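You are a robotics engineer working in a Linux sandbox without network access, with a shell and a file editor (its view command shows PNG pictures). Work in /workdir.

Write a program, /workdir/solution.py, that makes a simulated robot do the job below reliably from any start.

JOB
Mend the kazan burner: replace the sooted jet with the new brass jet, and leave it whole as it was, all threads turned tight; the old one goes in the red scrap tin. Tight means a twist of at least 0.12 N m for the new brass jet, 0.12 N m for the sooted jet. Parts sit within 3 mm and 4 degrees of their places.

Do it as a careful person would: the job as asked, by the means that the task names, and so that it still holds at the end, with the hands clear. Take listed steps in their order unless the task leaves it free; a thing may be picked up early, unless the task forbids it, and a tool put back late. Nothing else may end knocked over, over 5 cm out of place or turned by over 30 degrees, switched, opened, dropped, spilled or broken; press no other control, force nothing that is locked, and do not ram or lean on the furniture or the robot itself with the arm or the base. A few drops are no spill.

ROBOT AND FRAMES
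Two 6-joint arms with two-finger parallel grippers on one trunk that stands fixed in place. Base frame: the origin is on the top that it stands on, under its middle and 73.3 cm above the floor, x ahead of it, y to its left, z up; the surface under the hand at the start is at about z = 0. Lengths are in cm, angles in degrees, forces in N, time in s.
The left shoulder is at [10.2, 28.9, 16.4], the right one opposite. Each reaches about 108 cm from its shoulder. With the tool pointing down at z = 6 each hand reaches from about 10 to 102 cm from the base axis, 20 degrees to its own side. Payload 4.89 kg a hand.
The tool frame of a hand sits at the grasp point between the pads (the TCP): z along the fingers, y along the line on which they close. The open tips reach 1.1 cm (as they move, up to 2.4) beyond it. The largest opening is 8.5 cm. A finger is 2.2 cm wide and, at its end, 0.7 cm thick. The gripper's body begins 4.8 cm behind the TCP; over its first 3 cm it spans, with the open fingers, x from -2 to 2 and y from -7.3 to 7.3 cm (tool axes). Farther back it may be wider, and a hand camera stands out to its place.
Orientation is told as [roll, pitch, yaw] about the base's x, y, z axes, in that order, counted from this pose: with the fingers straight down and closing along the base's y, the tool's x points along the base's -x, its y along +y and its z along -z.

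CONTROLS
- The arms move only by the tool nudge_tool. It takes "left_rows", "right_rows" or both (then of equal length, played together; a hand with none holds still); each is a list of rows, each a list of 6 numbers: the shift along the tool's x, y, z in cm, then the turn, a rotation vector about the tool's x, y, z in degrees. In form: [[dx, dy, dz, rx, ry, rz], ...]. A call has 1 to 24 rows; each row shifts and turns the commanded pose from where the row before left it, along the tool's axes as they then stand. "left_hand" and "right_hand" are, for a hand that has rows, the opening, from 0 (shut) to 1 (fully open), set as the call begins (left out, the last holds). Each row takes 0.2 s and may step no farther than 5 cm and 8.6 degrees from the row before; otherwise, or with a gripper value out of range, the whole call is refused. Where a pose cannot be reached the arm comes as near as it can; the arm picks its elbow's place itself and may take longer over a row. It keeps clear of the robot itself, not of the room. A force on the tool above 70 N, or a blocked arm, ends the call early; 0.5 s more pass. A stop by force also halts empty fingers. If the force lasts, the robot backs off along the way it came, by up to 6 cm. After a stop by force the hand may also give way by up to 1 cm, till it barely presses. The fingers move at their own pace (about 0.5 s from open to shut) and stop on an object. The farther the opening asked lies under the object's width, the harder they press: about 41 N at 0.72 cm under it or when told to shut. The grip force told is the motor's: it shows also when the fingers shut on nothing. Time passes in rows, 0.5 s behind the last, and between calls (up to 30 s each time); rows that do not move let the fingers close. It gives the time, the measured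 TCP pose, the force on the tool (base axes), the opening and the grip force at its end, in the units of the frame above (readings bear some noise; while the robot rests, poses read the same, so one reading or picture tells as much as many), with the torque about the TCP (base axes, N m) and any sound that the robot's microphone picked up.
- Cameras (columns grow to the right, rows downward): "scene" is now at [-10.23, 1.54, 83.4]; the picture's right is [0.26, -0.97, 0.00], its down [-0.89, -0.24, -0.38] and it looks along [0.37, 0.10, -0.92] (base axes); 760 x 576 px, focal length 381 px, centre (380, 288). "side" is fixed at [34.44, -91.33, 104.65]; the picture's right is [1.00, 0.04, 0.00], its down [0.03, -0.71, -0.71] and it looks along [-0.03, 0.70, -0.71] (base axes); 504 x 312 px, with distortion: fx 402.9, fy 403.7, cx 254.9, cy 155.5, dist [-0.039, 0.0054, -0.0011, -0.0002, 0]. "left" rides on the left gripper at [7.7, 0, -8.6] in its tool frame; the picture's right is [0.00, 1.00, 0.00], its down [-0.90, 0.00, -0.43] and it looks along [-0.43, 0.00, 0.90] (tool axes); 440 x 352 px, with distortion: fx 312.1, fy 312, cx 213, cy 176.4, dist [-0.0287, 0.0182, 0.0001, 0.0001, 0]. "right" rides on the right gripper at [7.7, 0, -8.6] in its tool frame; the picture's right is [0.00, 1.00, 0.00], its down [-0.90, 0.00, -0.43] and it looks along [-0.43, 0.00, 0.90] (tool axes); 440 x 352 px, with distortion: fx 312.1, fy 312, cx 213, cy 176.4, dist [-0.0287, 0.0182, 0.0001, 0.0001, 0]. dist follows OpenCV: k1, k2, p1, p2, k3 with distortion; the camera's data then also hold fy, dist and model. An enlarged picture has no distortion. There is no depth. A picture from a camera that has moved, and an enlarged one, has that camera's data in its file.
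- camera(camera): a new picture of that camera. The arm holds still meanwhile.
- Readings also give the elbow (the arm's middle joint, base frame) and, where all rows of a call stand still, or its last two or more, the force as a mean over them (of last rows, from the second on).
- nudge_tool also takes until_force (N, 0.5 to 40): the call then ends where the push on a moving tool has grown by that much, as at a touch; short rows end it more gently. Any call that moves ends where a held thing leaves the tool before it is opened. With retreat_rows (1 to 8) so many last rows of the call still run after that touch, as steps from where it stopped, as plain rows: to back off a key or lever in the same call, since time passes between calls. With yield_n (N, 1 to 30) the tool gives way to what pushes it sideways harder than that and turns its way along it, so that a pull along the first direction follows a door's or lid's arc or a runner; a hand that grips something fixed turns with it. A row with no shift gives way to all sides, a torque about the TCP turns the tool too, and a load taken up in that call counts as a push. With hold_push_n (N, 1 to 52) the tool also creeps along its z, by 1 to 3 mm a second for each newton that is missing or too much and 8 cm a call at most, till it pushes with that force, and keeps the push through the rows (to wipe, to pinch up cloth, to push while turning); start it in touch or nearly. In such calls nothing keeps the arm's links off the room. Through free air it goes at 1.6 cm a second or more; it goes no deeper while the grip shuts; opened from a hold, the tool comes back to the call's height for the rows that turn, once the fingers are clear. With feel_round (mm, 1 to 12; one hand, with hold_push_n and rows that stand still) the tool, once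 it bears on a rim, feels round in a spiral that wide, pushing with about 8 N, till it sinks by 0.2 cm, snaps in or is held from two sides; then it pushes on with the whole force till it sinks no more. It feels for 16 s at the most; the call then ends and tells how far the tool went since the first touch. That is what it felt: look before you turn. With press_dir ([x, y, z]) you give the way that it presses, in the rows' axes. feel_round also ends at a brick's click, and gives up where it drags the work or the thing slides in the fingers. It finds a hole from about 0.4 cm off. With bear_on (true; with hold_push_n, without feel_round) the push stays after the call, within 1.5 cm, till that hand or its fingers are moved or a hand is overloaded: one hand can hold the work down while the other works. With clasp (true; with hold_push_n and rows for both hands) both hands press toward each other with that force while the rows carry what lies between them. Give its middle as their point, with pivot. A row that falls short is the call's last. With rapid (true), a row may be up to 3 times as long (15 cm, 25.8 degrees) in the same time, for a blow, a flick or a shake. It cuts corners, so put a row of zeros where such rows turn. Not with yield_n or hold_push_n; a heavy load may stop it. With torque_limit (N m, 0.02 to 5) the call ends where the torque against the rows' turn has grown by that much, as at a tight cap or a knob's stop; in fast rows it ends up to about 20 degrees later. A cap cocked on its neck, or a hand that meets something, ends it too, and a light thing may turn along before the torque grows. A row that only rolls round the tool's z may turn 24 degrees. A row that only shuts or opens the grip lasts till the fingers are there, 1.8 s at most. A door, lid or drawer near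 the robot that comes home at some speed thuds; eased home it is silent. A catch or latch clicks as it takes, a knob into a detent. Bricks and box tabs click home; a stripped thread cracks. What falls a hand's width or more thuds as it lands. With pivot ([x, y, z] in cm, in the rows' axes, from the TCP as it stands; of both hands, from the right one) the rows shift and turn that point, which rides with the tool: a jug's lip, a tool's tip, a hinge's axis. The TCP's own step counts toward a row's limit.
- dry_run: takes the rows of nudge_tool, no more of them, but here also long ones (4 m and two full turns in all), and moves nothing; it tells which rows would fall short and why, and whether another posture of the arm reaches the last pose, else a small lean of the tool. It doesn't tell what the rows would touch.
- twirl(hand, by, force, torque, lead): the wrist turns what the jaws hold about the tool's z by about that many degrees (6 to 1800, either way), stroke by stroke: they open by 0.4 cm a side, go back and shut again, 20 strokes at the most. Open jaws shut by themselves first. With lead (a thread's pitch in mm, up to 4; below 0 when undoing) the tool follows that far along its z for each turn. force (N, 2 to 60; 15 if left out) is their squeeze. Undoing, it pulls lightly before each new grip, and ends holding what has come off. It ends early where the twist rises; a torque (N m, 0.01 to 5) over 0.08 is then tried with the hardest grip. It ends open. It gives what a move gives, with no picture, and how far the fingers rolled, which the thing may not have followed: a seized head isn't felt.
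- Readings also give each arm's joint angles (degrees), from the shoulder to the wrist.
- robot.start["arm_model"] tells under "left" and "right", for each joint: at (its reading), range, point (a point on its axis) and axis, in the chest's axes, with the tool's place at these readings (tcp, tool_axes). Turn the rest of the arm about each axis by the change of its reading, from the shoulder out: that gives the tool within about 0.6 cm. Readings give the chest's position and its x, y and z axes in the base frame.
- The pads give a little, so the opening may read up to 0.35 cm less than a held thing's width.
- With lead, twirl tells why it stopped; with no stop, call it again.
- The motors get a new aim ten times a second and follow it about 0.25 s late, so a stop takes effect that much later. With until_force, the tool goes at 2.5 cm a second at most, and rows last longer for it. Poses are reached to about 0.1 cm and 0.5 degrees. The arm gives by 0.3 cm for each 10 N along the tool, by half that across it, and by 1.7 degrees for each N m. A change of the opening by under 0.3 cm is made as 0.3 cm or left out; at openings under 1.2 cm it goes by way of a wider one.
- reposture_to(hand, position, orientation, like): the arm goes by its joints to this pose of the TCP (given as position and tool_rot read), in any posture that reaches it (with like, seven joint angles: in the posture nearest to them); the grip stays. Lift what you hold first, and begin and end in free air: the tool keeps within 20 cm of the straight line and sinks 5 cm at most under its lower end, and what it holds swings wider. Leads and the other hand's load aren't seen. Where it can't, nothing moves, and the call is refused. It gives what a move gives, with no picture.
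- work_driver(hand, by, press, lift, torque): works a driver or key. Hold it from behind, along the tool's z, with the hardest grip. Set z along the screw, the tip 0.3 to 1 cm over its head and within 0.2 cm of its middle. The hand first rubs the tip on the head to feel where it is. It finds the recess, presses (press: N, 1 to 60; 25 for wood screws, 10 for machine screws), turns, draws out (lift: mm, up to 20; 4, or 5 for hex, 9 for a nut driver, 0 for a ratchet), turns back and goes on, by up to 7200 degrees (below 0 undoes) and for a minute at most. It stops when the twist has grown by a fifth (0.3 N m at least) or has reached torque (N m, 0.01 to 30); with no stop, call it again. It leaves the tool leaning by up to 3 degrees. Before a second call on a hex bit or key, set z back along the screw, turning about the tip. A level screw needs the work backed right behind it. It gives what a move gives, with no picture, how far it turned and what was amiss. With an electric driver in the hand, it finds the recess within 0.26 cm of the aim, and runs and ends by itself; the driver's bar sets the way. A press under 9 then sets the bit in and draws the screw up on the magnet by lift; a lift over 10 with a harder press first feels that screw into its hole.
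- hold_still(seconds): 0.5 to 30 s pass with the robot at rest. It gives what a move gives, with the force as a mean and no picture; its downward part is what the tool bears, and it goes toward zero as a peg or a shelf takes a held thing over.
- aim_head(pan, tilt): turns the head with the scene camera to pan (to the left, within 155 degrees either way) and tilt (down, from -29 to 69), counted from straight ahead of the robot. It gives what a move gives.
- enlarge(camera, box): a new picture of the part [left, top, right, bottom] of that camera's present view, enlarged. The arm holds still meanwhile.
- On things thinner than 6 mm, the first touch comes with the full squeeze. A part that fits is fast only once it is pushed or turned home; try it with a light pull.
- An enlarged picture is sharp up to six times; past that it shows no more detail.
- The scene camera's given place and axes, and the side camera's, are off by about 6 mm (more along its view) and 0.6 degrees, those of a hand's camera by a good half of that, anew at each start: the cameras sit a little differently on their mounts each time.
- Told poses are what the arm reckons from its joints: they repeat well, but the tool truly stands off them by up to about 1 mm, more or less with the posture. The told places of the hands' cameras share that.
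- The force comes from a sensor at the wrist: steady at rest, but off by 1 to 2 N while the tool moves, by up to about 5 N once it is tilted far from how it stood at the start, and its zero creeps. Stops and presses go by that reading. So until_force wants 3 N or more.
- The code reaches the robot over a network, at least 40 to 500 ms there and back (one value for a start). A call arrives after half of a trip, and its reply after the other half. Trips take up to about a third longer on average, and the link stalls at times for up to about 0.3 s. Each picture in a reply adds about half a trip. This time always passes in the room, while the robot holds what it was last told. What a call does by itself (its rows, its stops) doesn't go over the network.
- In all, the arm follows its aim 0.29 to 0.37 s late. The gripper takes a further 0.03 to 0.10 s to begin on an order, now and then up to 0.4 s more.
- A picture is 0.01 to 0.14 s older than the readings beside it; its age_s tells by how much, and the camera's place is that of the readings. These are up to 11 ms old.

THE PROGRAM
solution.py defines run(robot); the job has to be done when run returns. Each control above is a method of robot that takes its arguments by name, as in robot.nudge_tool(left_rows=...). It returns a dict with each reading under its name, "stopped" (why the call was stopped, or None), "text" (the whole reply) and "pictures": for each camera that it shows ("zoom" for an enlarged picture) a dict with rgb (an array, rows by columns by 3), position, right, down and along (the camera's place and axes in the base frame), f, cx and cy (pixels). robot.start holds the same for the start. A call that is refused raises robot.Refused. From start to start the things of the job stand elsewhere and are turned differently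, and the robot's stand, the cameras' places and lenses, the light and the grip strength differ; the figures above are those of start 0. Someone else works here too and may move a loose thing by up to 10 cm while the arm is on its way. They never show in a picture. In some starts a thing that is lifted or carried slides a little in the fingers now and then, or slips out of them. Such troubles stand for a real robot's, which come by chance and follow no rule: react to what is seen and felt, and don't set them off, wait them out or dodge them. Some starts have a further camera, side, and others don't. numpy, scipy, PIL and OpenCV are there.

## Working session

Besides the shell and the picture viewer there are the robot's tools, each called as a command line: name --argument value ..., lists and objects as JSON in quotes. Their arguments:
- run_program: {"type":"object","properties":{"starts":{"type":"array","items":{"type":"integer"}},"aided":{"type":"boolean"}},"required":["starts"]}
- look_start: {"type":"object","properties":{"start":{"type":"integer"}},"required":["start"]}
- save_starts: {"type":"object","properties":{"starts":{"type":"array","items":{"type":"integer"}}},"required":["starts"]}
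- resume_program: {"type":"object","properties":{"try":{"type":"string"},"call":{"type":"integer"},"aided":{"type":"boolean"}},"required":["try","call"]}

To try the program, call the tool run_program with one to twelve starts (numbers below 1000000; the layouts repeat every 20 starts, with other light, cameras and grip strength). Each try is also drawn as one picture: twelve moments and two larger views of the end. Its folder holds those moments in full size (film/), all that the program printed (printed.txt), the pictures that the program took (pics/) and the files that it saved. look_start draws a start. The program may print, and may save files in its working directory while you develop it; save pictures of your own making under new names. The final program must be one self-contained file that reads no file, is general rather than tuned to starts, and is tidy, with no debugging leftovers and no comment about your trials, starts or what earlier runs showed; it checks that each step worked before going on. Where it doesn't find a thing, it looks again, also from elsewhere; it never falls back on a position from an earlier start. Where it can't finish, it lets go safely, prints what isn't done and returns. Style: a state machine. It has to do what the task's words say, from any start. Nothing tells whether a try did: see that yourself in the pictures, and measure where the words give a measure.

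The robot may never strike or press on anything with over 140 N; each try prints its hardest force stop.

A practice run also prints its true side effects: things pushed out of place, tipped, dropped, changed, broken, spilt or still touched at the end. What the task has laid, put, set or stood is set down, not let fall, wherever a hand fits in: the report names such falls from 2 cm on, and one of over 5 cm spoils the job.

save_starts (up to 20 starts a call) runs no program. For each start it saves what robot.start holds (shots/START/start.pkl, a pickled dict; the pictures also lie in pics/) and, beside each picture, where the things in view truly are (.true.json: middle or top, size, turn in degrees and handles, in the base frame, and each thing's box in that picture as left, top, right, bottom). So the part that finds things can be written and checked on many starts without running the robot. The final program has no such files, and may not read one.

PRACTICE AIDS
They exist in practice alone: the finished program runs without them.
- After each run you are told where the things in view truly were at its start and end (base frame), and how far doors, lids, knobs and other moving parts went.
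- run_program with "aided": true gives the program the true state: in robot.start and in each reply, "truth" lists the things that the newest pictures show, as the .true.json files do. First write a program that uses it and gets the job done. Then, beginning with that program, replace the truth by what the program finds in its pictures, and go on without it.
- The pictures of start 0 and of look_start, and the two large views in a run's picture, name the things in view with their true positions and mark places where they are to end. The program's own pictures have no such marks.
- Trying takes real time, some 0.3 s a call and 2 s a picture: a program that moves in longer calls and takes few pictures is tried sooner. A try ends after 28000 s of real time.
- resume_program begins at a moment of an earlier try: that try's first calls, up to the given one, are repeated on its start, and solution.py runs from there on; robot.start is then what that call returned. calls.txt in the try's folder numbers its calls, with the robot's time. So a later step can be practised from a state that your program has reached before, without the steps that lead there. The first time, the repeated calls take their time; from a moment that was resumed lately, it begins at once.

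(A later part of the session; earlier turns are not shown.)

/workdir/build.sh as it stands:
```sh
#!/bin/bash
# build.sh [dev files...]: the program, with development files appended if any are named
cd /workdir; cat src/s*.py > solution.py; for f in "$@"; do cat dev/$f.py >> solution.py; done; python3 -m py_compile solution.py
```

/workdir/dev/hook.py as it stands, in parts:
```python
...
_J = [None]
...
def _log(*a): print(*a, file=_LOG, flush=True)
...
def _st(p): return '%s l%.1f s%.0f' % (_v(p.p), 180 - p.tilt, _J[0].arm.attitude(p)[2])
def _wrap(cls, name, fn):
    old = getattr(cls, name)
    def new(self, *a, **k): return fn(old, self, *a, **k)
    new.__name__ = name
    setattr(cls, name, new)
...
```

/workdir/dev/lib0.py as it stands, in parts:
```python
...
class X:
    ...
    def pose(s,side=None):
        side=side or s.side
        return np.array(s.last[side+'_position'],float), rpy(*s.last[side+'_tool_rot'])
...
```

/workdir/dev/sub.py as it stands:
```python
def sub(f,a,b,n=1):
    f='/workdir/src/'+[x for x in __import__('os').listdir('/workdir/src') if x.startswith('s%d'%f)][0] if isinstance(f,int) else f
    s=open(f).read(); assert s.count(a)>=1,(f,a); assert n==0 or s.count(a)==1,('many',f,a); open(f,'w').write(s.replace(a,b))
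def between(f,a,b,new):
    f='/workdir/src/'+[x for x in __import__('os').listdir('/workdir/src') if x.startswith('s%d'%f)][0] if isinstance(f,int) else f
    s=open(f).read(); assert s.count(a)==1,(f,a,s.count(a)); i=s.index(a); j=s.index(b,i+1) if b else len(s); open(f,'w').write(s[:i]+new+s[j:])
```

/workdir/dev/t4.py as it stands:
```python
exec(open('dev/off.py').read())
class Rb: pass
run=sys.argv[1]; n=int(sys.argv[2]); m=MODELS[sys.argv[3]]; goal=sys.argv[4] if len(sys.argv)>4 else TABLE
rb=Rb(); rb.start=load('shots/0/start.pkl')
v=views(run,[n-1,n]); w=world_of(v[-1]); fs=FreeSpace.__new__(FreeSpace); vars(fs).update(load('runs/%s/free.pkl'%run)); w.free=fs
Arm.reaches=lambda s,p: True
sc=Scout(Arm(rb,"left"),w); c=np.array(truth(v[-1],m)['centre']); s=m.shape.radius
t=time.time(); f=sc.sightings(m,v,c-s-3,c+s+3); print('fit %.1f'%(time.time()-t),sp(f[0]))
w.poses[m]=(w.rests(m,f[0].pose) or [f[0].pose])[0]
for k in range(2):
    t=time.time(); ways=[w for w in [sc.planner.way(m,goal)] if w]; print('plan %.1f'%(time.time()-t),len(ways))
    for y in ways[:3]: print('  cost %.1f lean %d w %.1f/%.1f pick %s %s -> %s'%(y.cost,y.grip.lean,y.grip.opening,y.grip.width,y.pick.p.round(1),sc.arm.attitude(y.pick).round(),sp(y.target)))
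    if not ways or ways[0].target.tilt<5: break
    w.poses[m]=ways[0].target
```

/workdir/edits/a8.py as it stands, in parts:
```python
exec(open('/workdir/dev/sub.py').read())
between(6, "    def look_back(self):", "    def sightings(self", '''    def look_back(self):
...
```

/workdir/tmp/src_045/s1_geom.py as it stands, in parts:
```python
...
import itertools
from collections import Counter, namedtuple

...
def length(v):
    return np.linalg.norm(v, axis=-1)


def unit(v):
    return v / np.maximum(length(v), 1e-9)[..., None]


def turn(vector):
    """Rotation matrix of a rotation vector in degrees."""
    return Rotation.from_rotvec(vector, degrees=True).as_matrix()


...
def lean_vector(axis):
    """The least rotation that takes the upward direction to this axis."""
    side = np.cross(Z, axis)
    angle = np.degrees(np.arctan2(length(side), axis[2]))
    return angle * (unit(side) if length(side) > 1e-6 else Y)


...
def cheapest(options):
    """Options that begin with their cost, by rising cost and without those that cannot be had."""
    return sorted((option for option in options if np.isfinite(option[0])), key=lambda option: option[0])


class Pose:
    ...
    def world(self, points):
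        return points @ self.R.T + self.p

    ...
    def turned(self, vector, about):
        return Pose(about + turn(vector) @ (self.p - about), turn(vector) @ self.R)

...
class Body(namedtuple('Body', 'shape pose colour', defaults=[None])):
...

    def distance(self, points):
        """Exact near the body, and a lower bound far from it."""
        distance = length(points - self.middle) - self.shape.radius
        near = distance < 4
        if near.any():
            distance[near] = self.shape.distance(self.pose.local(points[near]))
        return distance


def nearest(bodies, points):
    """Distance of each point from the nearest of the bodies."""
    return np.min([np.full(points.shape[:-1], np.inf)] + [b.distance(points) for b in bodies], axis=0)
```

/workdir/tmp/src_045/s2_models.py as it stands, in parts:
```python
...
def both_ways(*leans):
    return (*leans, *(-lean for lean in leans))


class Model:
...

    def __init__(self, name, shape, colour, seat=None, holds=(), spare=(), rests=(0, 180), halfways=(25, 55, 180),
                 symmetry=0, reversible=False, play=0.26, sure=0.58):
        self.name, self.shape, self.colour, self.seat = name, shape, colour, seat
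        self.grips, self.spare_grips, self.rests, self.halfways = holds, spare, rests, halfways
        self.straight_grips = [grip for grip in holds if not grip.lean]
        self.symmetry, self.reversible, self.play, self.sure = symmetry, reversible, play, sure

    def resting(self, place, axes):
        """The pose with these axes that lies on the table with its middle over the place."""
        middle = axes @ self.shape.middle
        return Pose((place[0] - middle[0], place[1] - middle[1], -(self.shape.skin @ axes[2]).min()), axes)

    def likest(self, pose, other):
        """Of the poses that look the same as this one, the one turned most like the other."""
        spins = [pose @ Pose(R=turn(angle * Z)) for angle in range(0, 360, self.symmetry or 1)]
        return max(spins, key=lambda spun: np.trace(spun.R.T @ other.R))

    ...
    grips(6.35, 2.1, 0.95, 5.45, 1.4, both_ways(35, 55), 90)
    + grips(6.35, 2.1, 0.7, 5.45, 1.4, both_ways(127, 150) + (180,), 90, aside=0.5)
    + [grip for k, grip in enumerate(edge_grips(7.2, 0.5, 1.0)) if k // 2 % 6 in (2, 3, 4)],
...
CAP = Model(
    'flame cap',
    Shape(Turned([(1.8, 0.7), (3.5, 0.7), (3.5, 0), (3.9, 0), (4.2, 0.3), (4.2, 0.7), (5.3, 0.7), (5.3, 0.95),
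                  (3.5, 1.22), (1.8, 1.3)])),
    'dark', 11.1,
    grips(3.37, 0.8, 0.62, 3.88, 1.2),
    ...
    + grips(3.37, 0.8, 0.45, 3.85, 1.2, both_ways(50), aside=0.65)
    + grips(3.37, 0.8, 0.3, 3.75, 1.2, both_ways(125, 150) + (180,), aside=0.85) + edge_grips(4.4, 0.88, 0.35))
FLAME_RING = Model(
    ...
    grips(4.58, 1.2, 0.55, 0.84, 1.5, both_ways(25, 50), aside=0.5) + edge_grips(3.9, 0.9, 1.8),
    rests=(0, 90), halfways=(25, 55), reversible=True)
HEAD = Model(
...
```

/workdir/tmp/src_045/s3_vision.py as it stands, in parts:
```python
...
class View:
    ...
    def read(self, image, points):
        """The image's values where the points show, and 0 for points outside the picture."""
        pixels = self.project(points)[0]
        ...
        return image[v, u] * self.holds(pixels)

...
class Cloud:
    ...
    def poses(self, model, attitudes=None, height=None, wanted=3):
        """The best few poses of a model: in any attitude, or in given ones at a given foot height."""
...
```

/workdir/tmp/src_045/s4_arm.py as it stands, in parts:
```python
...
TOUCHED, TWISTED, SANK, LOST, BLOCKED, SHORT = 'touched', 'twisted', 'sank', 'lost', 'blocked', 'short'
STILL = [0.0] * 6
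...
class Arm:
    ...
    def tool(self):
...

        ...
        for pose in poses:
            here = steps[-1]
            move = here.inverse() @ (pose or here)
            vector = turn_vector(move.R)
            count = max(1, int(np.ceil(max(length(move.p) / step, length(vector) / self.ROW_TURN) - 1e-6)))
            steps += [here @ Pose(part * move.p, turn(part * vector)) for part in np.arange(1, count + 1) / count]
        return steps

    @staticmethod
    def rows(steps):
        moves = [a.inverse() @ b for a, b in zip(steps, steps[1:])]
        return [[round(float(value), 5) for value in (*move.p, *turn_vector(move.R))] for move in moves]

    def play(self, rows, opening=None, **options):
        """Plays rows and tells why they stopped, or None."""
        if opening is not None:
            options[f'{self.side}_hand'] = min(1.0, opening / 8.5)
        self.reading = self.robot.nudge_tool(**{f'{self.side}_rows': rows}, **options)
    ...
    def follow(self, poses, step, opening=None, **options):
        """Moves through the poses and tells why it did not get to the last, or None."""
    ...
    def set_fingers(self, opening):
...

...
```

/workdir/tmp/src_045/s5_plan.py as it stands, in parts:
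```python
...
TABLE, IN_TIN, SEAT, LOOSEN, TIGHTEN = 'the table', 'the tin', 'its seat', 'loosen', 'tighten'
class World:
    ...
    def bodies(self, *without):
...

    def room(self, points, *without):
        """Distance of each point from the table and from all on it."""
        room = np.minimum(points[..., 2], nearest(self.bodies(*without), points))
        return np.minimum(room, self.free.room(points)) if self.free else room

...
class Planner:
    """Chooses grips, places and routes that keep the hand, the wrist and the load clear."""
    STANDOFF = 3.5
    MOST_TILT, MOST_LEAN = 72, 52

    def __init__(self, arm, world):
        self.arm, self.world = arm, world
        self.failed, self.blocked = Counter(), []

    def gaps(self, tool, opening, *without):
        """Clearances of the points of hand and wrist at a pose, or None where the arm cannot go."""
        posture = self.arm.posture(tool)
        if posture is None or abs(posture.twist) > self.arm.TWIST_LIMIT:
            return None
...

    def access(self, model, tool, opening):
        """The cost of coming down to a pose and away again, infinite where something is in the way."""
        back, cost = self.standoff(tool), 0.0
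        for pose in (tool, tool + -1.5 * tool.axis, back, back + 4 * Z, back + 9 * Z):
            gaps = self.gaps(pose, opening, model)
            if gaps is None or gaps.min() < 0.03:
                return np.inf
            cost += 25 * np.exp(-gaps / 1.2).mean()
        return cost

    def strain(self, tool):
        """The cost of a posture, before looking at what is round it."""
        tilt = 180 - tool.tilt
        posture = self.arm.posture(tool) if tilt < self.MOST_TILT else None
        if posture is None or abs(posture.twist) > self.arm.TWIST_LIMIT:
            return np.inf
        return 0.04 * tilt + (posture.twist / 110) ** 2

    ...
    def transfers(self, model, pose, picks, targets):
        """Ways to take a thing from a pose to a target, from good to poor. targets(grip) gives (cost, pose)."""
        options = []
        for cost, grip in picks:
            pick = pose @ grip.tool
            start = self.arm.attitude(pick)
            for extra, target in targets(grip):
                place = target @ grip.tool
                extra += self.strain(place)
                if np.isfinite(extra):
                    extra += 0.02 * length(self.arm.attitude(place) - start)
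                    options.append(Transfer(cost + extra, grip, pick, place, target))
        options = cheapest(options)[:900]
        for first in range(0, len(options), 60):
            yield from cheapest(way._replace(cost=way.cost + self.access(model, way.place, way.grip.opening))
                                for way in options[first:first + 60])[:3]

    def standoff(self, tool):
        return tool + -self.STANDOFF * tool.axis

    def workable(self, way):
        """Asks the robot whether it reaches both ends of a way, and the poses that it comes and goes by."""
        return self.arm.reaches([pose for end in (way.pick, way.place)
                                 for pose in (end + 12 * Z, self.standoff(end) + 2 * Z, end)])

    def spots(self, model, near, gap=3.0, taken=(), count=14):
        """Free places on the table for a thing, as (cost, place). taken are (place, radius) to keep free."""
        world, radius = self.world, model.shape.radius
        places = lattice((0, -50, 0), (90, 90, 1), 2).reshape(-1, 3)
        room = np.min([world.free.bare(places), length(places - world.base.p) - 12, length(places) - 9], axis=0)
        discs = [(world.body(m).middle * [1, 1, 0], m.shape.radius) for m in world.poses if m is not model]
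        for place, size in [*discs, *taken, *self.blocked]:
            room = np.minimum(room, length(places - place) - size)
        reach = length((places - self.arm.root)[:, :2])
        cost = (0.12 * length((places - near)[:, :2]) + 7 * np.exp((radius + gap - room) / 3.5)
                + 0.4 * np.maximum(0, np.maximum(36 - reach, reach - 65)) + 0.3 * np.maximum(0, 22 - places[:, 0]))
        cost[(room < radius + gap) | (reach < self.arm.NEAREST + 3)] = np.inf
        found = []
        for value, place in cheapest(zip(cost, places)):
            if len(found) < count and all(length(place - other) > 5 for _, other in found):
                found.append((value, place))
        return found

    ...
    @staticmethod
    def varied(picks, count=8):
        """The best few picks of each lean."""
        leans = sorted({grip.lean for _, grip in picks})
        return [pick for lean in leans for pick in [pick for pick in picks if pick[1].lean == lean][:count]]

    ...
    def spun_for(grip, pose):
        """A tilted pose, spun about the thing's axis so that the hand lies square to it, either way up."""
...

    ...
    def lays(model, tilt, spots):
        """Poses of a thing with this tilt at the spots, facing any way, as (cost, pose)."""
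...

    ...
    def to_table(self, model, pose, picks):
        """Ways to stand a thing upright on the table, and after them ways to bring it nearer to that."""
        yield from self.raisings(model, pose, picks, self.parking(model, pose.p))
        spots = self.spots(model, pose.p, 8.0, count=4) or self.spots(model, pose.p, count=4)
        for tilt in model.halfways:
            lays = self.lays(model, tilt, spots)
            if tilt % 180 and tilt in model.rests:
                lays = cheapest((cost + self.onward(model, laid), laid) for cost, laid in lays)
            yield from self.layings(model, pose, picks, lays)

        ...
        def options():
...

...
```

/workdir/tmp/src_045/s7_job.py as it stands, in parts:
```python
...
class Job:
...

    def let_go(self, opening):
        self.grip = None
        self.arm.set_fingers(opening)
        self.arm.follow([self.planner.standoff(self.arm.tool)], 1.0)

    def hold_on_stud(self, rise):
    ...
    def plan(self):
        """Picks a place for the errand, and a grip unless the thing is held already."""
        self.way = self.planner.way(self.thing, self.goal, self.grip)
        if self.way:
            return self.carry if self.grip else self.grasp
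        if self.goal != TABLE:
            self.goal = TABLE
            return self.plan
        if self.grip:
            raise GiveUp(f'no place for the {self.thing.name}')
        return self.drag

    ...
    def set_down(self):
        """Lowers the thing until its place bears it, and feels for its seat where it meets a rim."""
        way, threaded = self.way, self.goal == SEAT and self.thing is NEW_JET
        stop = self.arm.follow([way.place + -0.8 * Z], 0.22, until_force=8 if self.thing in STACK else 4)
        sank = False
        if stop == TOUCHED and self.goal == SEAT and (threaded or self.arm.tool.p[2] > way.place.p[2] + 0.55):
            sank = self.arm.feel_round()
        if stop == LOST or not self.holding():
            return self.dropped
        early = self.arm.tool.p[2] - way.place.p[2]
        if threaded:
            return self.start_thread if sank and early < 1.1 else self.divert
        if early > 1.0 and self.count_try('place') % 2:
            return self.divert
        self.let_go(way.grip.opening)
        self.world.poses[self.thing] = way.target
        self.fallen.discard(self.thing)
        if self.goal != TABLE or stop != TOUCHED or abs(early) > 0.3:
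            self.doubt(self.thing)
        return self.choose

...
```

```bash
cd /workdir && python3 - <<'EOF'
exec(open('/workdir/dev/sub.py').read())
sub(1,'''    def distance(self, points):
        """Exact near the body, and a lower bound far from it."""
        distance = length(points - self.middle) - self.shape.radius
        near = distance < 4
''','''    def distance(self, points, within=4):
        """Exact within so much of the body, and a lower bound farther from it."""
        distance = length(points - self.middle) - self.shape.radius
        near = distance < within
''')
sub(1,'''def nearest(bodies, points):''','''def nearest(bodies, points, within=4):''')
sub(1,"[b.distance(points) for b in bodies]","[b.distance(points, within) for b in bodies]")
sub(5,"nearest(self.bodies(*without), points))","nearest(self.bodies(*without), points, 9))")
EOF
cp tmp/e.py dev/why.py; cat > tmp/e.py <<'EOF'
__name__='x'; exec(open('dev/why.py').read())
w,pl=setup('045_start11',66); m=CAP; pose=w.poses[m]=m.resting((58,22),turn(180*Y))
picks=pl.picks(m,pose,m.spare_grips); spots=pl.spots(m,pose.p,8.0,count=4); print([s[1] for s in spots])
for c,g in pl.varied(picks):
    if g.lean!=125: continue
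    r=[]
    for _,laid in pl.lays(m,55,spots):
        for t in pl.spun_for(g,laid):
            pp=t@g.tool
            if 180-pp.tilt<75: r.append((np.isfinite(pl.strain(pp)),why(pl,m,pp,g.opening),round(180-pp.tilt)))
    print(len(r),sum(x[0] for x in r),max(r,key=lambda x:x[1][0]) if r else '')
EOF
python3 tmp/e.py
```

```text
[array([58., 22.,  0.]), array([34., 58.,  0.]), array([36., 46.,  0.]), array([36., 36.,  0.])]
48 19 (np.True_, (np.float64(-1.78), 0, array([ 9.9, -1.4, -9.9]), array([60. , 36.7, -1.6])), 70)
48 19 (np.True_, (np.float64(-1.78), 0, array([ 9.9, -1.4, -9.9]), array([60. , 36.7, -1.6])), 70)
48 20 (np.True_, (np.float64(-1.78), 0, array([ 9.9, -1.4, -9.9]), array([53.2, 36.7, -1.6])), 70)
48 20 (np.True_, (np.float64(-1.78), 0, array([ 9.9, -1.4, -9.9]), array([53.2, 36.7, -1.6])), 70)
48 19 (np.True_, (np.float64(-1.78), 0, array([ 9.9, -1.4, -9.9]), array([60. , 36.7, -1.6])), 70)
48 19 (np.True_, (np.float64(-1.78), 0, array([ 9.9, -1.4, -9.9]), array([60. , 36.7, -1.6])), 70)
48 20 (np.True_, (np.float64(-1.78), 0, array([ 9.9, -1.4, -9.9]), array([53.2, 36.7, -1.6])), 70)
48 20 (np.True_, (np.float64(-1.78), 0, array([ 9.9, -1.4, -9.9]), array([53.2, 36.7, -1.6])), 70)
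```

```bash
cd /workdir && cat > edits/a9.py <<'EOF'
exec(open('/workdir/dev/sub.py').read())
sub(2, "halfways=(25, 55, 180),", "halfways=(25, 45, 65, 180),")
sub(2, "rests=(0, 90), halfways=(25, 55), reversible", "rests=(0, 90), halfways=(25, 45), reversible")
sub(2, "both_ways(125, 150) + (180,), aside=0.85)", "both_ways(125, 135, 150) + (180,), aside=0.85)")
sub(2, "both_ways(127, 150)", "both_ways(127, 136, 150)")
sub(2, "    def likest(self", '''    def leeway(self, pose):
        """How far the hand must draw back on the level, to let the thing sink from this pose to its rest."""
        return 1.6 * self.shape.radius * all(abs(pose.tilt - tilt) > 1 for tilt in self.rests)

    def likest(self''')
between(5, "    def access(self, model", "    def strain(", '''    def standoff(self, tool, leeway=0.0):
        """The pose from which the hand comes in, and to which it draws back."""
        return tool + -(self.STANDOFF * tool.axis + leeway * unit(tool.axis * [1, 1, 0]))

    def access(self, model, tool, opening, leeway=0.0):
        """The cost of coming down to a pose and away again, infinite where something is in the way."""
        back, cost = self.standoff(tool, leeway), 0.0
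        for pose in (tool, tool + 0.45 * (back.p - tool.p), back, back + 4 * Z, back + 9 * Z):
            gaps = self.gaps(pose, opening, model)
            if gaps is None or gaps.min() < 0.03:
                return np.inf
            cost += 25 * np.exp(-gaps / 1.2).mean()
        return cost

''')
between(5, "            yield from cheapest(way._replace(", "    def workable(", '''            yield from cheapest(
                way._replace(cost=way.cost + self.access(model, way.place, way.grip.opening, model.leeway(way.target)))
                for way in options[first:first + 60])[:3]

''')
between(5, "    def varied(picks", "    @staticmethod\n    def spun_for", '''    def varied(picks, count=6):
        """The best few picks for each way that the thing's axis can lie in the hand."""
        kinds = defaultdict(list)
        for cost, grip in picks:
            kinds[tuple(grip.tool.R[2].round(1))].append((cost, grip))
        return [pick for kind in kinds.values() for pick in kind[:count]]

''')
sub(1, "import Counter, namedtuple", "import Counter, defaultdict, namedtuple")
sub(5, "np.maximum(36 - reach, reach - 65)) + 0.3 * np.maximum(0, 22 - places[:, 0]))",
       "np.maximum(36 - reach, reach - 65))\n                + 0.5 * np.maximum(0, 34 - length(places - self.CRAMPED)))")
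sub(5, "    MOST_TILT, MOST_LEAN = 72, 52\n", "    MOST_TILT, MOST_LEAN = 72, 52\n    CRAMPED = np.array([0, -12, 0])  # between the mast and the other arm\n")
sub(5, "        spots = self.spots(model, pose.p, 8.0, count=4) or self.spots(model, pose.p, count=4)\n",
       "        here = [(pose.p * [1, 1, 0], -3)]\n        spots = self.spots(model, pose.p, 8.0, here, 5) or self.spots(model, pose.p, 3.0, here, 5)\n")
sub(7, '''    def let_go(self, opening):
        self.grip = None
        self.arm.set_fingers(opening)
        self.arm.follow([self.planner.standoff(self.arm.tool)], 1.0)
''', '''    def let_go(self, opening, leeway=0.0):
        self.grip = None
        self.arm.set_fingers(opening)
        self.arm.follow([self.planner.standoff(self.arm.tool, leeway)], 0.8)
''')
sub(7, "        self.let_go(way.grip.opening)\n        self.world.poses[self.thing] = way.target\n",
       "        leeway = self.thing.leeway(way.target)\n        self.let_go(way.grip.opening, leeway)\n        self.world.poses[self.thing] = self.thing.toppled(way.target) if leeway else way.target\n")
sub(2, "    def likest(self", '''    def toppled(self, pose):
        """The upright pose that the thing sinks to from a tilted one."""
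        skin = pose.world(self.shape.skin)
        return pose.turned(-lean_vector(pose.axis), skin[skin[:, 2].argmin()])

    def likest(self''')
sub(7, "        if self.goal != TABLE or stop != TOUCHED or abs(early) > 0.3:", "        if self.goal != TABLE or stop != TOUCHED or abs(early) > 0.3 or leeway:")
sub(7, '''        if self.goal != TABLE:
            self.goal = TABLE
            return self.plan
''', '''        if self.goal != TABLE:
            self.planner.blocked.append((self.world.poses[self.thing].p * [1, 1, 0], 3.0))
            self.goal = TABLE
            return self.plan
''')
EOF
python3 edits/a9.py; python3 dev/t4.py 045_start11 66 "flame cap";  python3 dev/t4.py 045_start2 30 "new brass jet" "its seat"; grep -n "enlarge" runs/045_start11/calls.txt | sed -n '39,41p'; python3 dev/mkresume.py 045_start11 39 "job.doubt(CAP); job.scout.true_up = lambda s: 1/0; job.errand = lambda: (CAP, TABLE) if not w.standing(CAP) else 1/0"
```

```text
fit 1.5 [58.15 21.88  1.29] tilt 179.4 yaw -36.5 ag 0.88 su 0.77
plan 1.6 1
  cost 19.7 lean 135 w 5.0/3.8 pick [55.7 19.4  2.5] [-23. -39. -31.] -> [34.29 57.49  4.51] tilt 65.0 yaw 150.0
plan 0.7 1
  cost 10.0 lean 50 w 5.0/3.9 pick [36.3 60.8  6.4] [-13.  -7. 120.] -> [36. 60.  0.] tilt 0.0 yaw 120.0
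fit 2.6 [21.98  0.04 -0.03] tilt 0.9 yaw -132.2 ag 0.91 su 0.65
plan 0.8 1
  cost 5.0 lean 0 w 3.8/2.4 pick [22.   0.   2.8] [  0.   0. -12.] -> [36.96 15.03  4.6 ] tilt 0.0 yaw -129.7
311:311 460.5 s enlarge
315:315 467.5 s enlarge
319:319 472.0 s enlarge
```

resume_program --try "045_start11" --call 319 --aided true

```text
start 11: the program ran to its end; ended at 554 s after 45 calls; force stops 0; side effects: none; picture: runs/046_start11/film.png
truly, at the start (base frame, cm): burner head middle [32.0, 10.0, 6.9], turned -90.0 degrees; brass flame ring middle [32.0, 10.0, 10.9], turned -90.0 degrees; flame cap middle [32.0, 10.0, 11.8], turned -90.0 degrees; kazan support ring middle [32.0, 10.0, 13.5], turned -90.0 degrees; new brass jet middle [13.0, 5.3, 1.2], turned 107.0 degrees; gorelka scrap top [13.7, -10.9, 0.4], turned 93.0 degrees; leaflet middle [54.5, -13.0, 13.3], turned -90.0 degrees
truly, at the end (base frame, cm): burner head middle [32.1, 10.0, 6.9], turned -89.0 degrees; brass flame ring middle [32.1, 10.0, 10.9], turned -88.0 degrees; flame cap middle [59.1, 22.5, 0.7], turned 121.0 degrees; kazan support ring middle [59.9, 51.9, 1.7], turned -90.0 degrees; new brass jet middle [52.0, 38.0, 1.5], turned -33.0 degrees; sooted jet middle [32.0, 10.0, 6.1], turned -90.0 degrees; gorelka scrap top [13.7, -10.9, 0.4], turned 93.0 degrees; leaflet middle [54.5, -13.0, 13.3], turned -90.0 degrees
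Stopped (division by zero). Not done: the new jet is not tight on the burner; the old jet is not in the tin; the flame cap is not in its place; the support ring is not in its place.
```

```bash
cd /workdir; cut -c1-150 runs/046_start11/log.txt | head -16; cat > dev/drop.py <<'EOF'

# ---- development only: opens the fingers part way through some carries, to exercise the recoveries
_RNG = [None]; _DROPS = [0]; _ARMED = [None]
def _carry(old, job):
    if _RNG[0] is None: _RNG[0] = np.random.default_rng(int(abs(job.world.base.p.sum()) * 1e5) % 100000 + SALT)
    far = length(job.way.place.p - job.arm.tool.p) > 8
    _ARMED[0] = _RNG[0].uniform(0.05, 0.95) if far and _DROPS[0] < MOST_DROPS and _RNG[0].random() < CHANCE.get(job.thing.name, 0.25) else None
    try: return old(job)
    finally: _ARMED[0] = None
_wrap(Job, 'carry', _carry)
def _follow2(old, arm, poses, step, *a, **k):
    if _ARMED[0] is None: return old(arm, poses, step, *a, **k)
    steps = arm.steps(poses, step); n = max(2, int(len(steps) * _ARMED[0])); _ARMED[0] = None
    r = old(arm, steps[1:n], step * 1.01)
    if r: return r
    _DROPS[0] += 1; _log('        DROP', _J[0].thing.name, _st(arm.tool))
    arm.play([STILL] * 2, _J[0].grip.opening); arm.play([STILL] * 3)
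    return LOST
_wrap(Arm, 'follow', _follow2)
SALT, MOST_DROPS, CHANCE = 1, 4, {}
EOF
./build.sh hook drop
```

```text
        seen v0-1 flame cap True (36.18 29.00 1.22) t179.7 y139 ag 0.89 su 0.78 err (0.07 -0.08 -0.05) true t180 rival t0 su 0.56
  482 locate      flame cap                cpu1.9  
  482 plan        flame cap      the table cpu1.8 lean 125 pick (38.78 26.61 2.33) l55.0 s29 place (57.71 22.51 4.51) t65.0 y165 
  497 grasp       flame cap      the table cpu0.1  w 3.52 z 2.45
  510 carry       flame cap      the table cpu1.9  w 3.52 z 6.54
  518 set_down    flame cap      the table cpu0.0  
        seen v2-5 flame cap True (59.15 22.44 0.13) t2.1 y54 ag 0.78 su 0.57 err (0.08 -0.05 -0.05) true t0 rival t177 su 0.32
  549 locate      flame cap      the table cpu3.9  
give_up ZeroDivisionError('division by zero') Traceback (most recent call last):
  File "solution.py", line 1432, in run
    state = state()
  File "solution.py", line 1561, in choose
    errand = self.errand()
  File "solution.py", line 1835, in <lambda>
    job.doubt(CAP); job.scout.true_up = lambda s: 1/0; job.errand = lambda: (CAP, TABLE) if not w.standing(CAP) else 1/0
                                                                                                                     ~^~
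```

run_program --starts '[0,6,8,10,12,13,16,18,21,22,31,34]' --aided true

```text
start 0: the program ran to its end; ended at 1251 s after 638 calls; force stops 0; side effects: none; picture: runs/047_start0/film.png
truly, at the start (base frame, cm): burner head middle [37.0, 15.0, 6.9], turned -90.0 degrees; brass flame ring middle [37.0, 15.0, 10.9], turned -90.0 degrees; flame cap middle [37.0, 15.0, 11.8], turned -90.0 degrees; kazan support ring middle [37.0, 15.0, 13.5], turned -90.0 degrees; new brass jet middle [20.9, -0.3, 1.2], turned 26.0 degrees; gorelka scrap top [28.2, -11.5, 0.4], turned 38.0 degrees; leaflet middle [52.6, -19.4, 13.3], turned -106.0 degrees; red scrap tin middle [28.2, -11.5, 1.3], turned 38.0 degrees
truly, at the end (base frame, cm): burner head middle [37.0, 14.9, 6.9], turned -90.0 degrees; brass flame ring middle [37.0, 14.9, 10.9], turned -88.0 degrees; flame cap middle [37.0, 14.9, 11.8], turned 10.0 degrees; kazan support ring middle [37.0, 15.1, 13.5], turned -90.0 degrees; new brass jet middle [37.0, 15.0, 6.1], turned -109.0 degrees; sooted jet middle [29.2, -11.4, 1.6], turned -180.0 degrees; gorelka scrap top [28.2, -11.5, 0.4], turned 38.0 degrees; red scrap tin middle [28.2, -11.5, 1.3], turned 38.0 degrees; leaflet middle [52.6, -19.4, 13.3], turned -106.0 degrees
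The burner is whole again with the new jet tight, and the old jet is in the tin.

start 6: the program ran to its end; ended at 1076 s after 547 calls; force stops 0; side effects: none; picture: runs/047_start6/film.png
truly, at the start (base frame, cm): burner head middle [32.0, 10.0, 6.9], turned -90.0 degrees; brass flame ring middle [32.0, 10.0, 10.9], turned -90.0 degrees; flame cap middle [32.0, 10.0, 11.8], turned -90.0 degrees; kazan support ring middle [32.0, 10.0, 13.5], turned -90.0 degrees; new brass jet middle [30.3, -8.5, 1.2], turned 135.0 degrees; gorelka scrap top [16.0, -14.0, 0.4], turned -15.0 degrees; leaflet middle [59.1, -21.8, 13.3], turned -88.0 degrees
truly, at the end (base frame, cm): burner head middle [32.0, 10.0, 6.9], turned -89.0 degrees; brass flame ring middle [32.0, 9.9, 10.9], turned -89.0 degrees; flame cap middle [32.0, 10.0, 11.8], turned -95.0 degrees; kazan support ring middle [32.0, 10.1, 13.5], turned -90.0 degrees; new brass jet middle [32.0, 10.0, 6.1], turned -76.0 degrees; sooted jet middle [16.0, -14.0, 1.9], turned -30.0 degrees; gorelka scrap top [16.0, -14.0, 0.4], turned -15.0 degrees; red scrap tin middle [16.0, -14.0, 1.3], turned -15.0 degrees
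The burner is whole again with the new jet tight, and the old jet is in the tin.

start 8: the program ran to its end; ended at 1305 s after 691 calls; force stops 1, the hardest at 70 N; side effects: none; picture: runs/047_start8/film.png
truly, at the start (base frame, cm): burner head middle [37.0, 15.0, 6.9], turned -90.0 degrees; brass flame ring middle [37.0, 15.0, 10.9], turned -90.0 degrees; flame cap middle [37.0, 15.0, 11.8], turned -90.0 degrees; kazan support ring middle [37.0, 15.0, 13.5], turned -90.0 degrees; new brass jet middle [23.5, 10.2, 1.2], turned -19.0 degrees; gorelka scrap top [29.0, -15.0, 0.4], turned -90.0 degrees; leaflet middle [65.4, -3.5, 13.3], turned -90.0 degrees; red scrap tin middle [29.0, -15.0, 1.3], turned -90.0 degrees
truly, at the end (base frame, cm): burner head middle [37.0, 15.0, 6.9], turned -88.0 degrees; brass flame ring middle [37.0, 15.0, 10.9], turned -88.0 degrees; flame cap middle [37.1, 14.9, 11.8], turned -90.0 degrees; kazan support ring middle [37.0, 15.1, 13.5], turned -90.0 degrees; new brass jet middle [37.0, 15.0, 6.1], turned -146.0 degrees; sooted jet middle [29.1, -15.0, 1.9], turned -106.0 degrees; gorelka scrap top [29.0, -15.0, 0.4], turned -90.0 degrees; red scrap tin middle [29.0, -15.0, 1.3], turned -90.0 degrees
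The burner is whole again with the new jet tight, and the old jet is in the tin.

start 10: the program ran to its end; ended at 612 s after 381 calls; force stops 0; side effects: none; picture: runs/047_start10/film.png
truly, at the start (base frame, cm): burner head middle [32.0, 10.0, 6.9], turned -90.0 degrees; brass flame ring middle [32.0, 10.0, 10.9], turned -90.0 degrees; flame cap middle [32.0, 10.0, 11.8], turned -90.0 degrees; kazan support ring middle [32.0, 10.0, 13.5], turned -90.0 degrees; new brass jet middle [25.1, -1.7, 1.2], turned 84.0 degrees; gorelka scrap top [28.4, -13.1, 0.4], turned -7.0 degrees; leaflet middle [57.0, -22.2, 13.3], turned -86.0 degrees; red scrap tin middle [28.4, -13.1, 1.3], turned -7.0 degrees
truly, at the end (base frame, cm): burner head middle [32.0, 10.0, 6.9], turned -90.0 degrees; brass flame ring middle [32.0, 10.0, 10.9], turned -90.0 degrees; flame cap middle [32.0, 10.0, 11.8], turned -90.0 degrees; kazan support ring middle [32.0, 10.0, 13.5], turned -90.0 degrees; new brass jet middle [28.5, 4.4, 2.0], turned 137.0 degrees; sooted jet middle [32.0, 10.0, 6.1], turned -90.0 degrees; gorelka scrap top [28.4, -13.1, 0.4], turned -7.0 degrees
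Stopped (burner head: no success with "the table"). Not done: the new jet is not tight on the burner; the old jet is not in the tin.

start 12: the program ran to its end; ended at 1189 s after 474 calls; force stops 0; side effects: none; picture: runs/047_start12/film.png
truly, at the start (base frame, cm): burner head middle [32.0, 10.0, 6.9], turned -90.0 degrees; brass flame ring middle [32.0, 10.0, 10.9], turned -90.0 degrees; flame cap middle [32.0, 10.0, 11.8], turned -90.0 degrees; kazan support ring middle [32.0, 10.0, 13.5], turned -90.0 degrees; new brass jet middle [14.1, -11.2, 1.2], turned -139.0 degrees; gorelka scrap top [27.8, -8.6, 0.4], turned 48.0 degrees; leaflet middle [55.9, -7.2, 13.3], turned -99.0 degrees
truly, at the end (base frame, cm): burner head middle [32.0, 9.9, 6.9], turned -90.0 degrees; brass flame ring middle [32.0, 9.8, 10.9], turned -91.0 degrees; flame cap middle [31.9, 9.8, 11.8], turned -89.0 degrees; kazan support ring middle [32.1, 10.0, 13.5], turned -90.0 degrees; new brass jet middle [32.0, 10.0, 6.1], turned 173.0 degrees; sooted jet middle [27.8, -8.7, 1.9], turned -34.0 degrees; gorelka scrap top [27.8, -8.6, 0.4], turned 48.0 degrees; red scrap tin middle [27.8, -8.6, 1.3], turned 48.0 degrees; leaflet middle [55.9, -7.2, 13.3], turned -99.0 degrees
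The burner is whole again with the new jet tight, and the old jet is in the tin.

start 13: the program ran to its end; ended at 890 s after 409 calls; force stops 1, the hardest at 70 N; side effects: none; picture: runs/047_start13/film.png
truly, at the start (base frame, cm): burner head middle [37.0, 15.0, 6.9], turned -90.0 degrees; brass flame ring middle [37.0, 15.0, 10.9], turned -90.0 degrees; flame cap middle [37.0, 15.0, 11.8], turned -90.0 degrees; kazan support ring middle [37.0, 15.0, 13.5], turned -90.0 degrees; new brass jet middle [16.4, -6.1, 1.2], turned 37.0 degrees; gorelka scrap top [29.0, -15.0, 0.4], turned -90.0 degrees; leaflet middle [64.6, -20.3, 13.3], turned -90.0 degrees; red scrap tin middle [29.0, -15.0, 1.3], turned -90.0 degrees
truly, at the end (base frame, cm): burner head middle [37.0, 15.1, 6.9], turned -90.0 degrees; brass flame ring middle [37.0, 15.0, 10.9], turned -89.0 degrees; flame cap middle [37.0, 14.8, 11.8], turned -91.0 degrees; kazan support ring middle [37.0, 15.1, 13.5], turned -90.0 degrees; new brass jet middle [37.0, 15.0, 6.1], turned -113.0 degrees; sooted jet middle [29.1, -15.0, 1.9], turned -80.0 degrees; gorelka scrap top [29.0, -15.0, 0.4], turned -90.0 degrees; red scrap tin middle [29.0, -15.0, 1.3], turned -90.0 degrees; leaflet middle [64.6, -20.3, 13.3], turned -90.0 degrees
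The burner is whole again with the new jet tight, and the old jet is in the tin.

start 16: the program ran to its end; ended at 2020 s after 1033 calls; force stops 0; side effects: none; picture: runs/047_start16/film.png
truly, at the start (base frame, cm): burner head middle [32.0, 10.0, 6.9], turned -90.0 degrees; brass flame ring middle [32.0, 10.0, 10.9], turned -90.0 degrees; flame cap middle [32.0, 10.0, 11.8], turned -90.0 degrees; kazan support ring middle [32.0, 10.0, 13.5], turned -90.0 degrees; new brass jet middle [14.8, -2.3, 1.2], turned -162.0 degrees; gorelka scrap top [25.3, -6.7, 0.4], turned -35.0 degrees; leaflet middle [57.3, -15.0, 13.3], turned -96.0 degrees
truly, at the end (base frame, cm): burner head middle [32.0, 10.0, 6.9], turned -60.0 degrees; brass flame ring middle [32.1, 10.1, 10.9], turned -79.0 degrees; flame cap middle [32.2, 10.0, 11.8], turned 29.0 degrees; kazan support ring middle [31.9, 10.0, 13.5], turned -90.0 degrees; new brass jet middle [32.0, 10.0, 6.1], turned 16.0 degrees; sooted jet middle [25.3, -6.6, 1.9], turned 113.0 degrees; gorelka scrap top [25.3, -6.7, 0.4], turned -35.0 degrees; red scrap tin middle [25.3, -6.7, 1.3], turned -35.0 degrees; leaflet middle [57.3, -15.0, 13.3], turned -96.0 degrees
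The burner is whole again with the new jet tight, and the old jet is in the tin.

start 18: the program ran to its end; ended at 1598 s after 794 calls; force stops 0; side effects: none; picture: runs/047_start18/film.png
truly, at the start (base frame, cm): burner head middle [37.0, 15.0, 6.9], turned -90.0 degrees; brass flame ring middle [37.0, 15.0, 10.9], turned -90.0 degrees; flame cap middle [37.0, 15.0, 11.8], turned -90.0 degrees; kazan support ring middle [37.0, 15.0, 13.5], turned -90.0 degrees; new brass jet middle [19.5, -10.4, 1.2], turned 177.0 degrees; gorelka scrap top [34.0, -4.0, 0.4], turned -86.0 degrees; leaflet middle [61.0, -0.6, 13.3], turned -99.0 degrees; red scrap tin middle [34.0, -4.0, 1.3], turned -86.0 degrees
truly, at the end (base frame, cm): burner head middle [37.0, 15.0, 6.9], turned -90.0 degrees; brass flame ring middle [37.0, 15.0, 10.9], turned -92.0 degrees; flame cap middle [37.0, 15.1, 11.8], turned -90.0 degrees; kazan support ring middle [36.9, 15.0, 13.5], turned -90.0 degrees; new brass jet middle [37.0, 15.0, 6.1], turned -162.0 degrees; sooted jet middle [31.7, -4.0, 1.6], turned 180.0 degrees; gorelka scrap top [34.0, -4.0, 0.4], turned -86.0 degrees; red scrap tin middle [34.0, -4.0, 1.3], turned -86.0 degrees; leaflet middle [61.3, -0.6, 13.3], turned -98.0 degrees
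The burner is whole again with the new jet tight, and the old jet is in the tin.

start 21: the program ran to its end; ended at 721 s after 1759 calls; force stops 0; side effects: none; picture: runs/047_start21/film.png
truly, at the start (base frame, cm): burner head middle [37.0, 15.0, 6.9], turned -90.0 degrees; brass flame ring middle [37.0, 15.0, 10.9], turned -90.0 degrees; flame cap middle [37.0, 15.0, 11.8], turned -90.0 degrees; kazan support ring middle [37.0, 15.0, 13.5], turned -90.0 degrees; new brass jet middle [25.0, 0.0, 1.2], turned -105.0 degrees; gorelka scrap top [29.0, -15.0, 0.4], turned -90.0 degrees; leaflet middle [60.0, -19.1, 13.3], turned -84.0 degrees; red scrap tin middle [29.0, -15.0, 1.3], turned -90.0 degrees
truly, at the end (base frame, cm): burner head middle [37.0, 15.0, 6.9], turned -90.0 degrees; brass flame ring middle [37.0, 15.0, 10.9], turned -90.0 degrees; flame cap middle [37.0, 15.0, 11.8], turned -90.0 degrees; kazan support ring middle [37.0, 15.0, 13.5], turned -90.0 degrees; new brass jet middle [15.8, -38.8, 1.2], turned -133.0 degrees; gorelka scrap top [29.0, -15.0, 0.4], turned -90.0 degrees; red scrap tin middle [29.0, -15.0, 1.3], turned -90.0 degrees; leaflet middle [60.0, -19.1, 13.3], turned -84.0 degrees
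Stopped (new brass jet: no success with "the table"). Not done: the new jet is not tight on the burner; the old jet is not in the tin.

start 22: the program ran to its end; ended at 1407 s after 718 calls; force stops 0; side effects: none; picture: runs/047_start22/film.png
truly, at the start (base frame, cm): burner head middle [37.0, 15.0, 6.9], turned -90.0 degrees; brass flame ring middle [37.0, 15.0, 10.9], turned -90.0 degrees; flame cap middle [37.0, 15.0, 11.8], turned -90.0 degrees; kazan support ring middle [37.0, 15.0, 13.5], turned -90.0 degrees; new brass jet middle [27.5, -3.7, 1.2], turned 153.0 degrees; gorelka scrap top [29.0, -15.0, 0.4], turned -90.0 degrees; leaflet middle [65.1, 1.1, 13.3], turned -93.0 degrees; red scrap tin middle [29.0, -15.0, 1.3], turned -90.0 degrees
truly, at the end (base frame, cm): burner head middle [37.0, 15.0, 6.9], turned 56.0 degrees; brass flame ring middle [37.0, 15.0, 10.9], turned -92.0 degrees; flame cap middle [37.0, 14.9, 11.8], turned -90.0 degrees; kazan support ring middle [37.0, 15.0, 13.5], turned -90.0 degrees; new brass jet middle [37.0, 15.0, 6.1], turned -115.0 degrees; sooted jet middle [29.2, -15.0, 1.6], turned 90.0 degrees; gorelka scrap top [28.9, -15.0, 0.4], turned -90.0 degrees; red scrap tin middle [28.9, -15.0, 1.3], turned -90.0 degrees
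The burner is whole again with the new jet tight, and the old jet is in the tin.

start 31: the program ran to its end; ended at 1561 s after 882 calls; force stops 1, the hardest at 70 N; side effects: none; picture: runs/047_start31/film.png
truly, at the start (base frame, cm): burner head middle [32.0, 10.0, 6.9], turned -90.0 degrees; brass flame ring middle [32.0, 10.0, 10.9], turned -90.0 degrees; flame cap middle [32.0, 10.0, 11.8], turned -90.0 degrees; kazan support ring middle [32.0, 10.0, 13.5], turned -90.0 degrees; new brass jet middle [13.0, 5.3, 1.2], turned 107.0 degrees; sooted jet middle [32.0, 10.0, 6.1], turned -90.0 degrees; gorelka scrap top [13.7, -10.9, 0.4], turned 93.0 degrees; leaflet middle [54.5, -13.0, 13.3], turned -90.0 degrees
truly, at the end (base frame, cm): burner head middle [32.0, 10.0, 6.9], turned -90.0 degrees; brass flame ring middle [32.0, 10.0, 10.9], turned -86.0 degrees; flame cap middle [32.0, 10.1, 11.8], turned -89.0 degrees; kazan support ring middle [31.9, 10.0, 13.5], turned -90.0 degrees; new brass jet middle [32.0, 10.0, 6.1], turned -19.0 degrees; sooted jet middle [13.7, -10.9, 1.9], turned 121.0 degrees; gorelka scrap top [13.7, -10.9, 0.4], turned 93.0 degrees; red scrap tin middle [13.7, -10.9, 1.3], turned 93.0 degrees
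The burner is whole again with the new jet tight, and the old jet is in the tin.

start 34: the program ran to its end; ended at 1801 s after 1017 calls; force stops 0; side effects: none; picture: runs/047_start34/film.png
truly, at the start (base frame, cm): burner head middle [32.0, 10.0, 6.9], turned -90.0 degrees; brass flame ring middle [32.0, 10.0, 10.9], turned -90.0 degrees; flame cap middle [32.0, 10.0, 11.8], turned -90.0 degrees; kazan support ring middle [32.0, 10.0, 13.5], turned -90.0 degrees; new brass jet middle [25.2, -11.4, 1.2], turned 130.0 degrees; sooted jet middle [32.0, 10.0, 6.1], turned -90.0 degrees; gorelka scrap top [12.9, -4.0, 0.4], turned 88.0 degrees; leaflet middle [57.8, -6.3, 13.3], turned -90.0 degrees
truly, at the end (base frame, cm): burner head middle [32.0, 10.0, 6.9], turned 135.0 degrees; brass flame ring middle [32.0, 10.0, 10.9], turned -89.0 degrees; flame cap middle [32.0, 9.9, 11.8], turned -91.0 degrees; kazan support ring middle [32.0, 9.9, 13.5], turned -90.0 degrees; new brass jet middle [32.0, 10.0, 6.1], turned -114.0 degrees; sooted jet middle [12.9, -5.1, 1.6], turned 91.0 degrees; gorelka scrap top [12.9, -4.0, 0.4], turned 88.0 degrees; red scrap tin middle [12.9, -4.0, 1.3], turned 88.0 degrees
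The burner is whole again with the new jet tight, and the old jet is in the tin.
```

```bash
cd /workdir; cp -r src tmp/src_047; grep -c DROP runs/047_start*/log.txt | sed 's/runs.047_start//; s/.log.txt//' | tr '\n' ' '; echo; grep -v unreach runs/047_start10/log.txt | sed -n '6,42p' | sed 's/  */ /g' | cut -c1-135; echo;  grep -v unreach runs/047_start21/log.txt | sed -n '6,26p' | sed 's/  */ /g' | cut -c1-135
```

```text
0:4 10:1 12:1 13:0 16:4 18:3 21:1 22:4 31:4 34:4 6:1 8:3 
 seen v13-14 new brass jet True (24.93 -3.06 1.16) t90.8 y83 ag 0.93 su 0.77 err (0.01 0.14 -0.01) true t90 rival t92 su 0.64
 112 locate new brass jet cpu4.0 
 112 plan new brass jet the table cpu5.1 lean 110 pick (25.12 -2.70 2.91) l20.6 s-98 place (56.00 24.50 1.19) t90.0 y105 
 135 grasp new brass jet the table cpu0.1 w 2.38 z 2.93
 DROP new brass jet (26.66 -2.31 16.69) l20.7 s-98
 143 carry new brass jet the table cpu2.3 w 3.96 z 16.66
 145 dropped new brass jet the table cpu0.0 
 145 locate new brass jet the table cpu0.0 
 seen v18-19 new brass jet True (28.54 5.77 2.57) t124.4 y-94 ag 0.78 su 0.67 err (-0.09 0.07 -0.01) true t126 rival t83 su 0.68
 179 search new brass jet the table cpu8.2 
 seen v20-21 support ring True (31.93 10.12 11.75) t0.4 y-90 ag 0.91 su 0.81 err (-0.06 0.13 -0.00) true t0 rival t179 su 0.53
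 192 locate support ring the table cpu2.1 
 seen v22-23 scrap tin True (28.35 -13.02 -0.03) t0.3 y-7 ag 0.66 su 0.63 err (-0.06 0.07 -0.05) true t0 
 203 locate scrap tin the table cpu0.8 
 seen v24-25 burner head False None err true t0 
 213 locate burner head the table cpu1.7 
 seen v29-30 burner head True (32.08 9.63 2.86) t4.1 y-90 ag 0.77 su 0.38 err (0.03 -0.10 -0.15) true t0 
 243 search burner head the table cpu4.4 
 243 plan burner head the table cpu0.6 
 243 drag burner head the table cpu4.5 
 seen v31-32 burner head True (31.48 10.57 3.00) t5.4 y-90 ag 0.83 su 0.42 err (-0.27 0.30 -0.02) true t0 
 265 locate burner head the table cpu2.0 
 seen v33-34 support ring True (31.93 10.13 11.74) t0.4 y-90 ag 0.82 su 0.75 err (-0.06 0.13 -0.00) true t0 rival t179 su 0.41
 275 locate support ring the table cpu2.5 
 275 plan burner head the table cpu0.7 
 275 drag burner head the table cpu5.4 
 seen v35-36 burner head False None err true t0 
 293 locate burner head the table cpu1.9 
 seen v40-41 burner head True (31.97 10.05 2.96) t1.0 y-90 ag 0.95 su 0.56 err (-0.14 0.15 -0.00) true t0 
 322 search burner head the table cpu4.5 
 seen v42-43 support ring True (31.97 10.12 11.71) t0.5 y-90 ag 0.84 su 0.74 err (-0.06 0.12 -0.00) true t0 rival t179 su 0.60
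 333 locate support ring the table cpu2.5 
 333 plan burner head the table cpu0.7 
 333 drag burner head the table cpu5.6 
 seen v44-45 burner head True (32.00 10.06 2.90) t1.1 y-90 ag 0.90 su 0.59 err (-0.14 0.13 -0.00) true t0 
 350 locate burner head the table cpu2.0 
 seen v46-47 support ring True (31.93 10.13 11.76) t0.4 y-90 ag 0.84 su 0.74 err (-0.08 0.13 -0.00) true t0 rival t178 su 0.44

 seen v13-14 new brass jet True (25.50 1.32 1.10) t90.6 y-105 ag 0.95 su 0.82 err (0.12 -0.13 -0.01) true t90 rival t5 su 0.67
 98 locate new brass jet cpu3.3 
 98 plan new brass jet the table cpu0.8 lean 45 pick (24.73 -1.24 2.66) l45.1 s-104 place (64.00 18.00 0.00) t0.0 y123 
 115 grasp new brass jet the table cpu0.1 w 4.00 z 5.09
 seen v15-16 new brass jet False None err true t90 
 122 locate new brass jet the table cpu0.4 
 seen v20-21 new brass jet True (20.33 -7.21 1.15) t91.1 y-21 ag 0.95 su 0.74 err (0.13 -0.10 -0.01) true t90 rival t26 su 0.65
 148 search new brass jet the table cpu6.7 
 148 plan new brass jet the table cpu0.6 lean 45 pick (18.72 -9.33 2.66) l45.0 s-126 place (62.00 16.00 0.00) t0.0 y39 
 161 grasp new brass jet the table cpu0.1 w 2.35 z 2.70
 stop lost (24.91 -8.51 6.12) l36.7 s-118 w 0.0 F [ 0. -1.1 -0.3] Tz -0.03 
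 165 carry new brass jet the table cpu2.5 w 0.00 z 6.12
 167 dropped new brass jet the table cpu0.0 
 167 locate new brass jet the table cpu0.0 
 seen v25-26 new brass jet True (15.84 -23.24 1.14) t89.8 y-8 ag 0.92 su 0.72 err (0.13 -0.04 -0.01) true t90 rival t9 su 0.58
 192 search new brass jet the table cpu7.0 
 seen v27-28 scrap tin True (29.15 -15.09 -0.04) t2.4 y89 ag 0.60 su 0.61 err (0.09 -0.08 -0.05) true t0 
 203 locate scrap tin the table cpu0.9 
 203 plan new brass jet the table cpu0.6 lean 45 pick (18.49 -23.61 2.66) l45.0 s-8 place (26.00 -34.00 0.00) t0.0 y-38 
 216 grasp new brass jet the table cpu0.1 w 2.40 z 2.65
 DROP new brass jet (21.79 -28.73 5.38) l11.9 s-24
```

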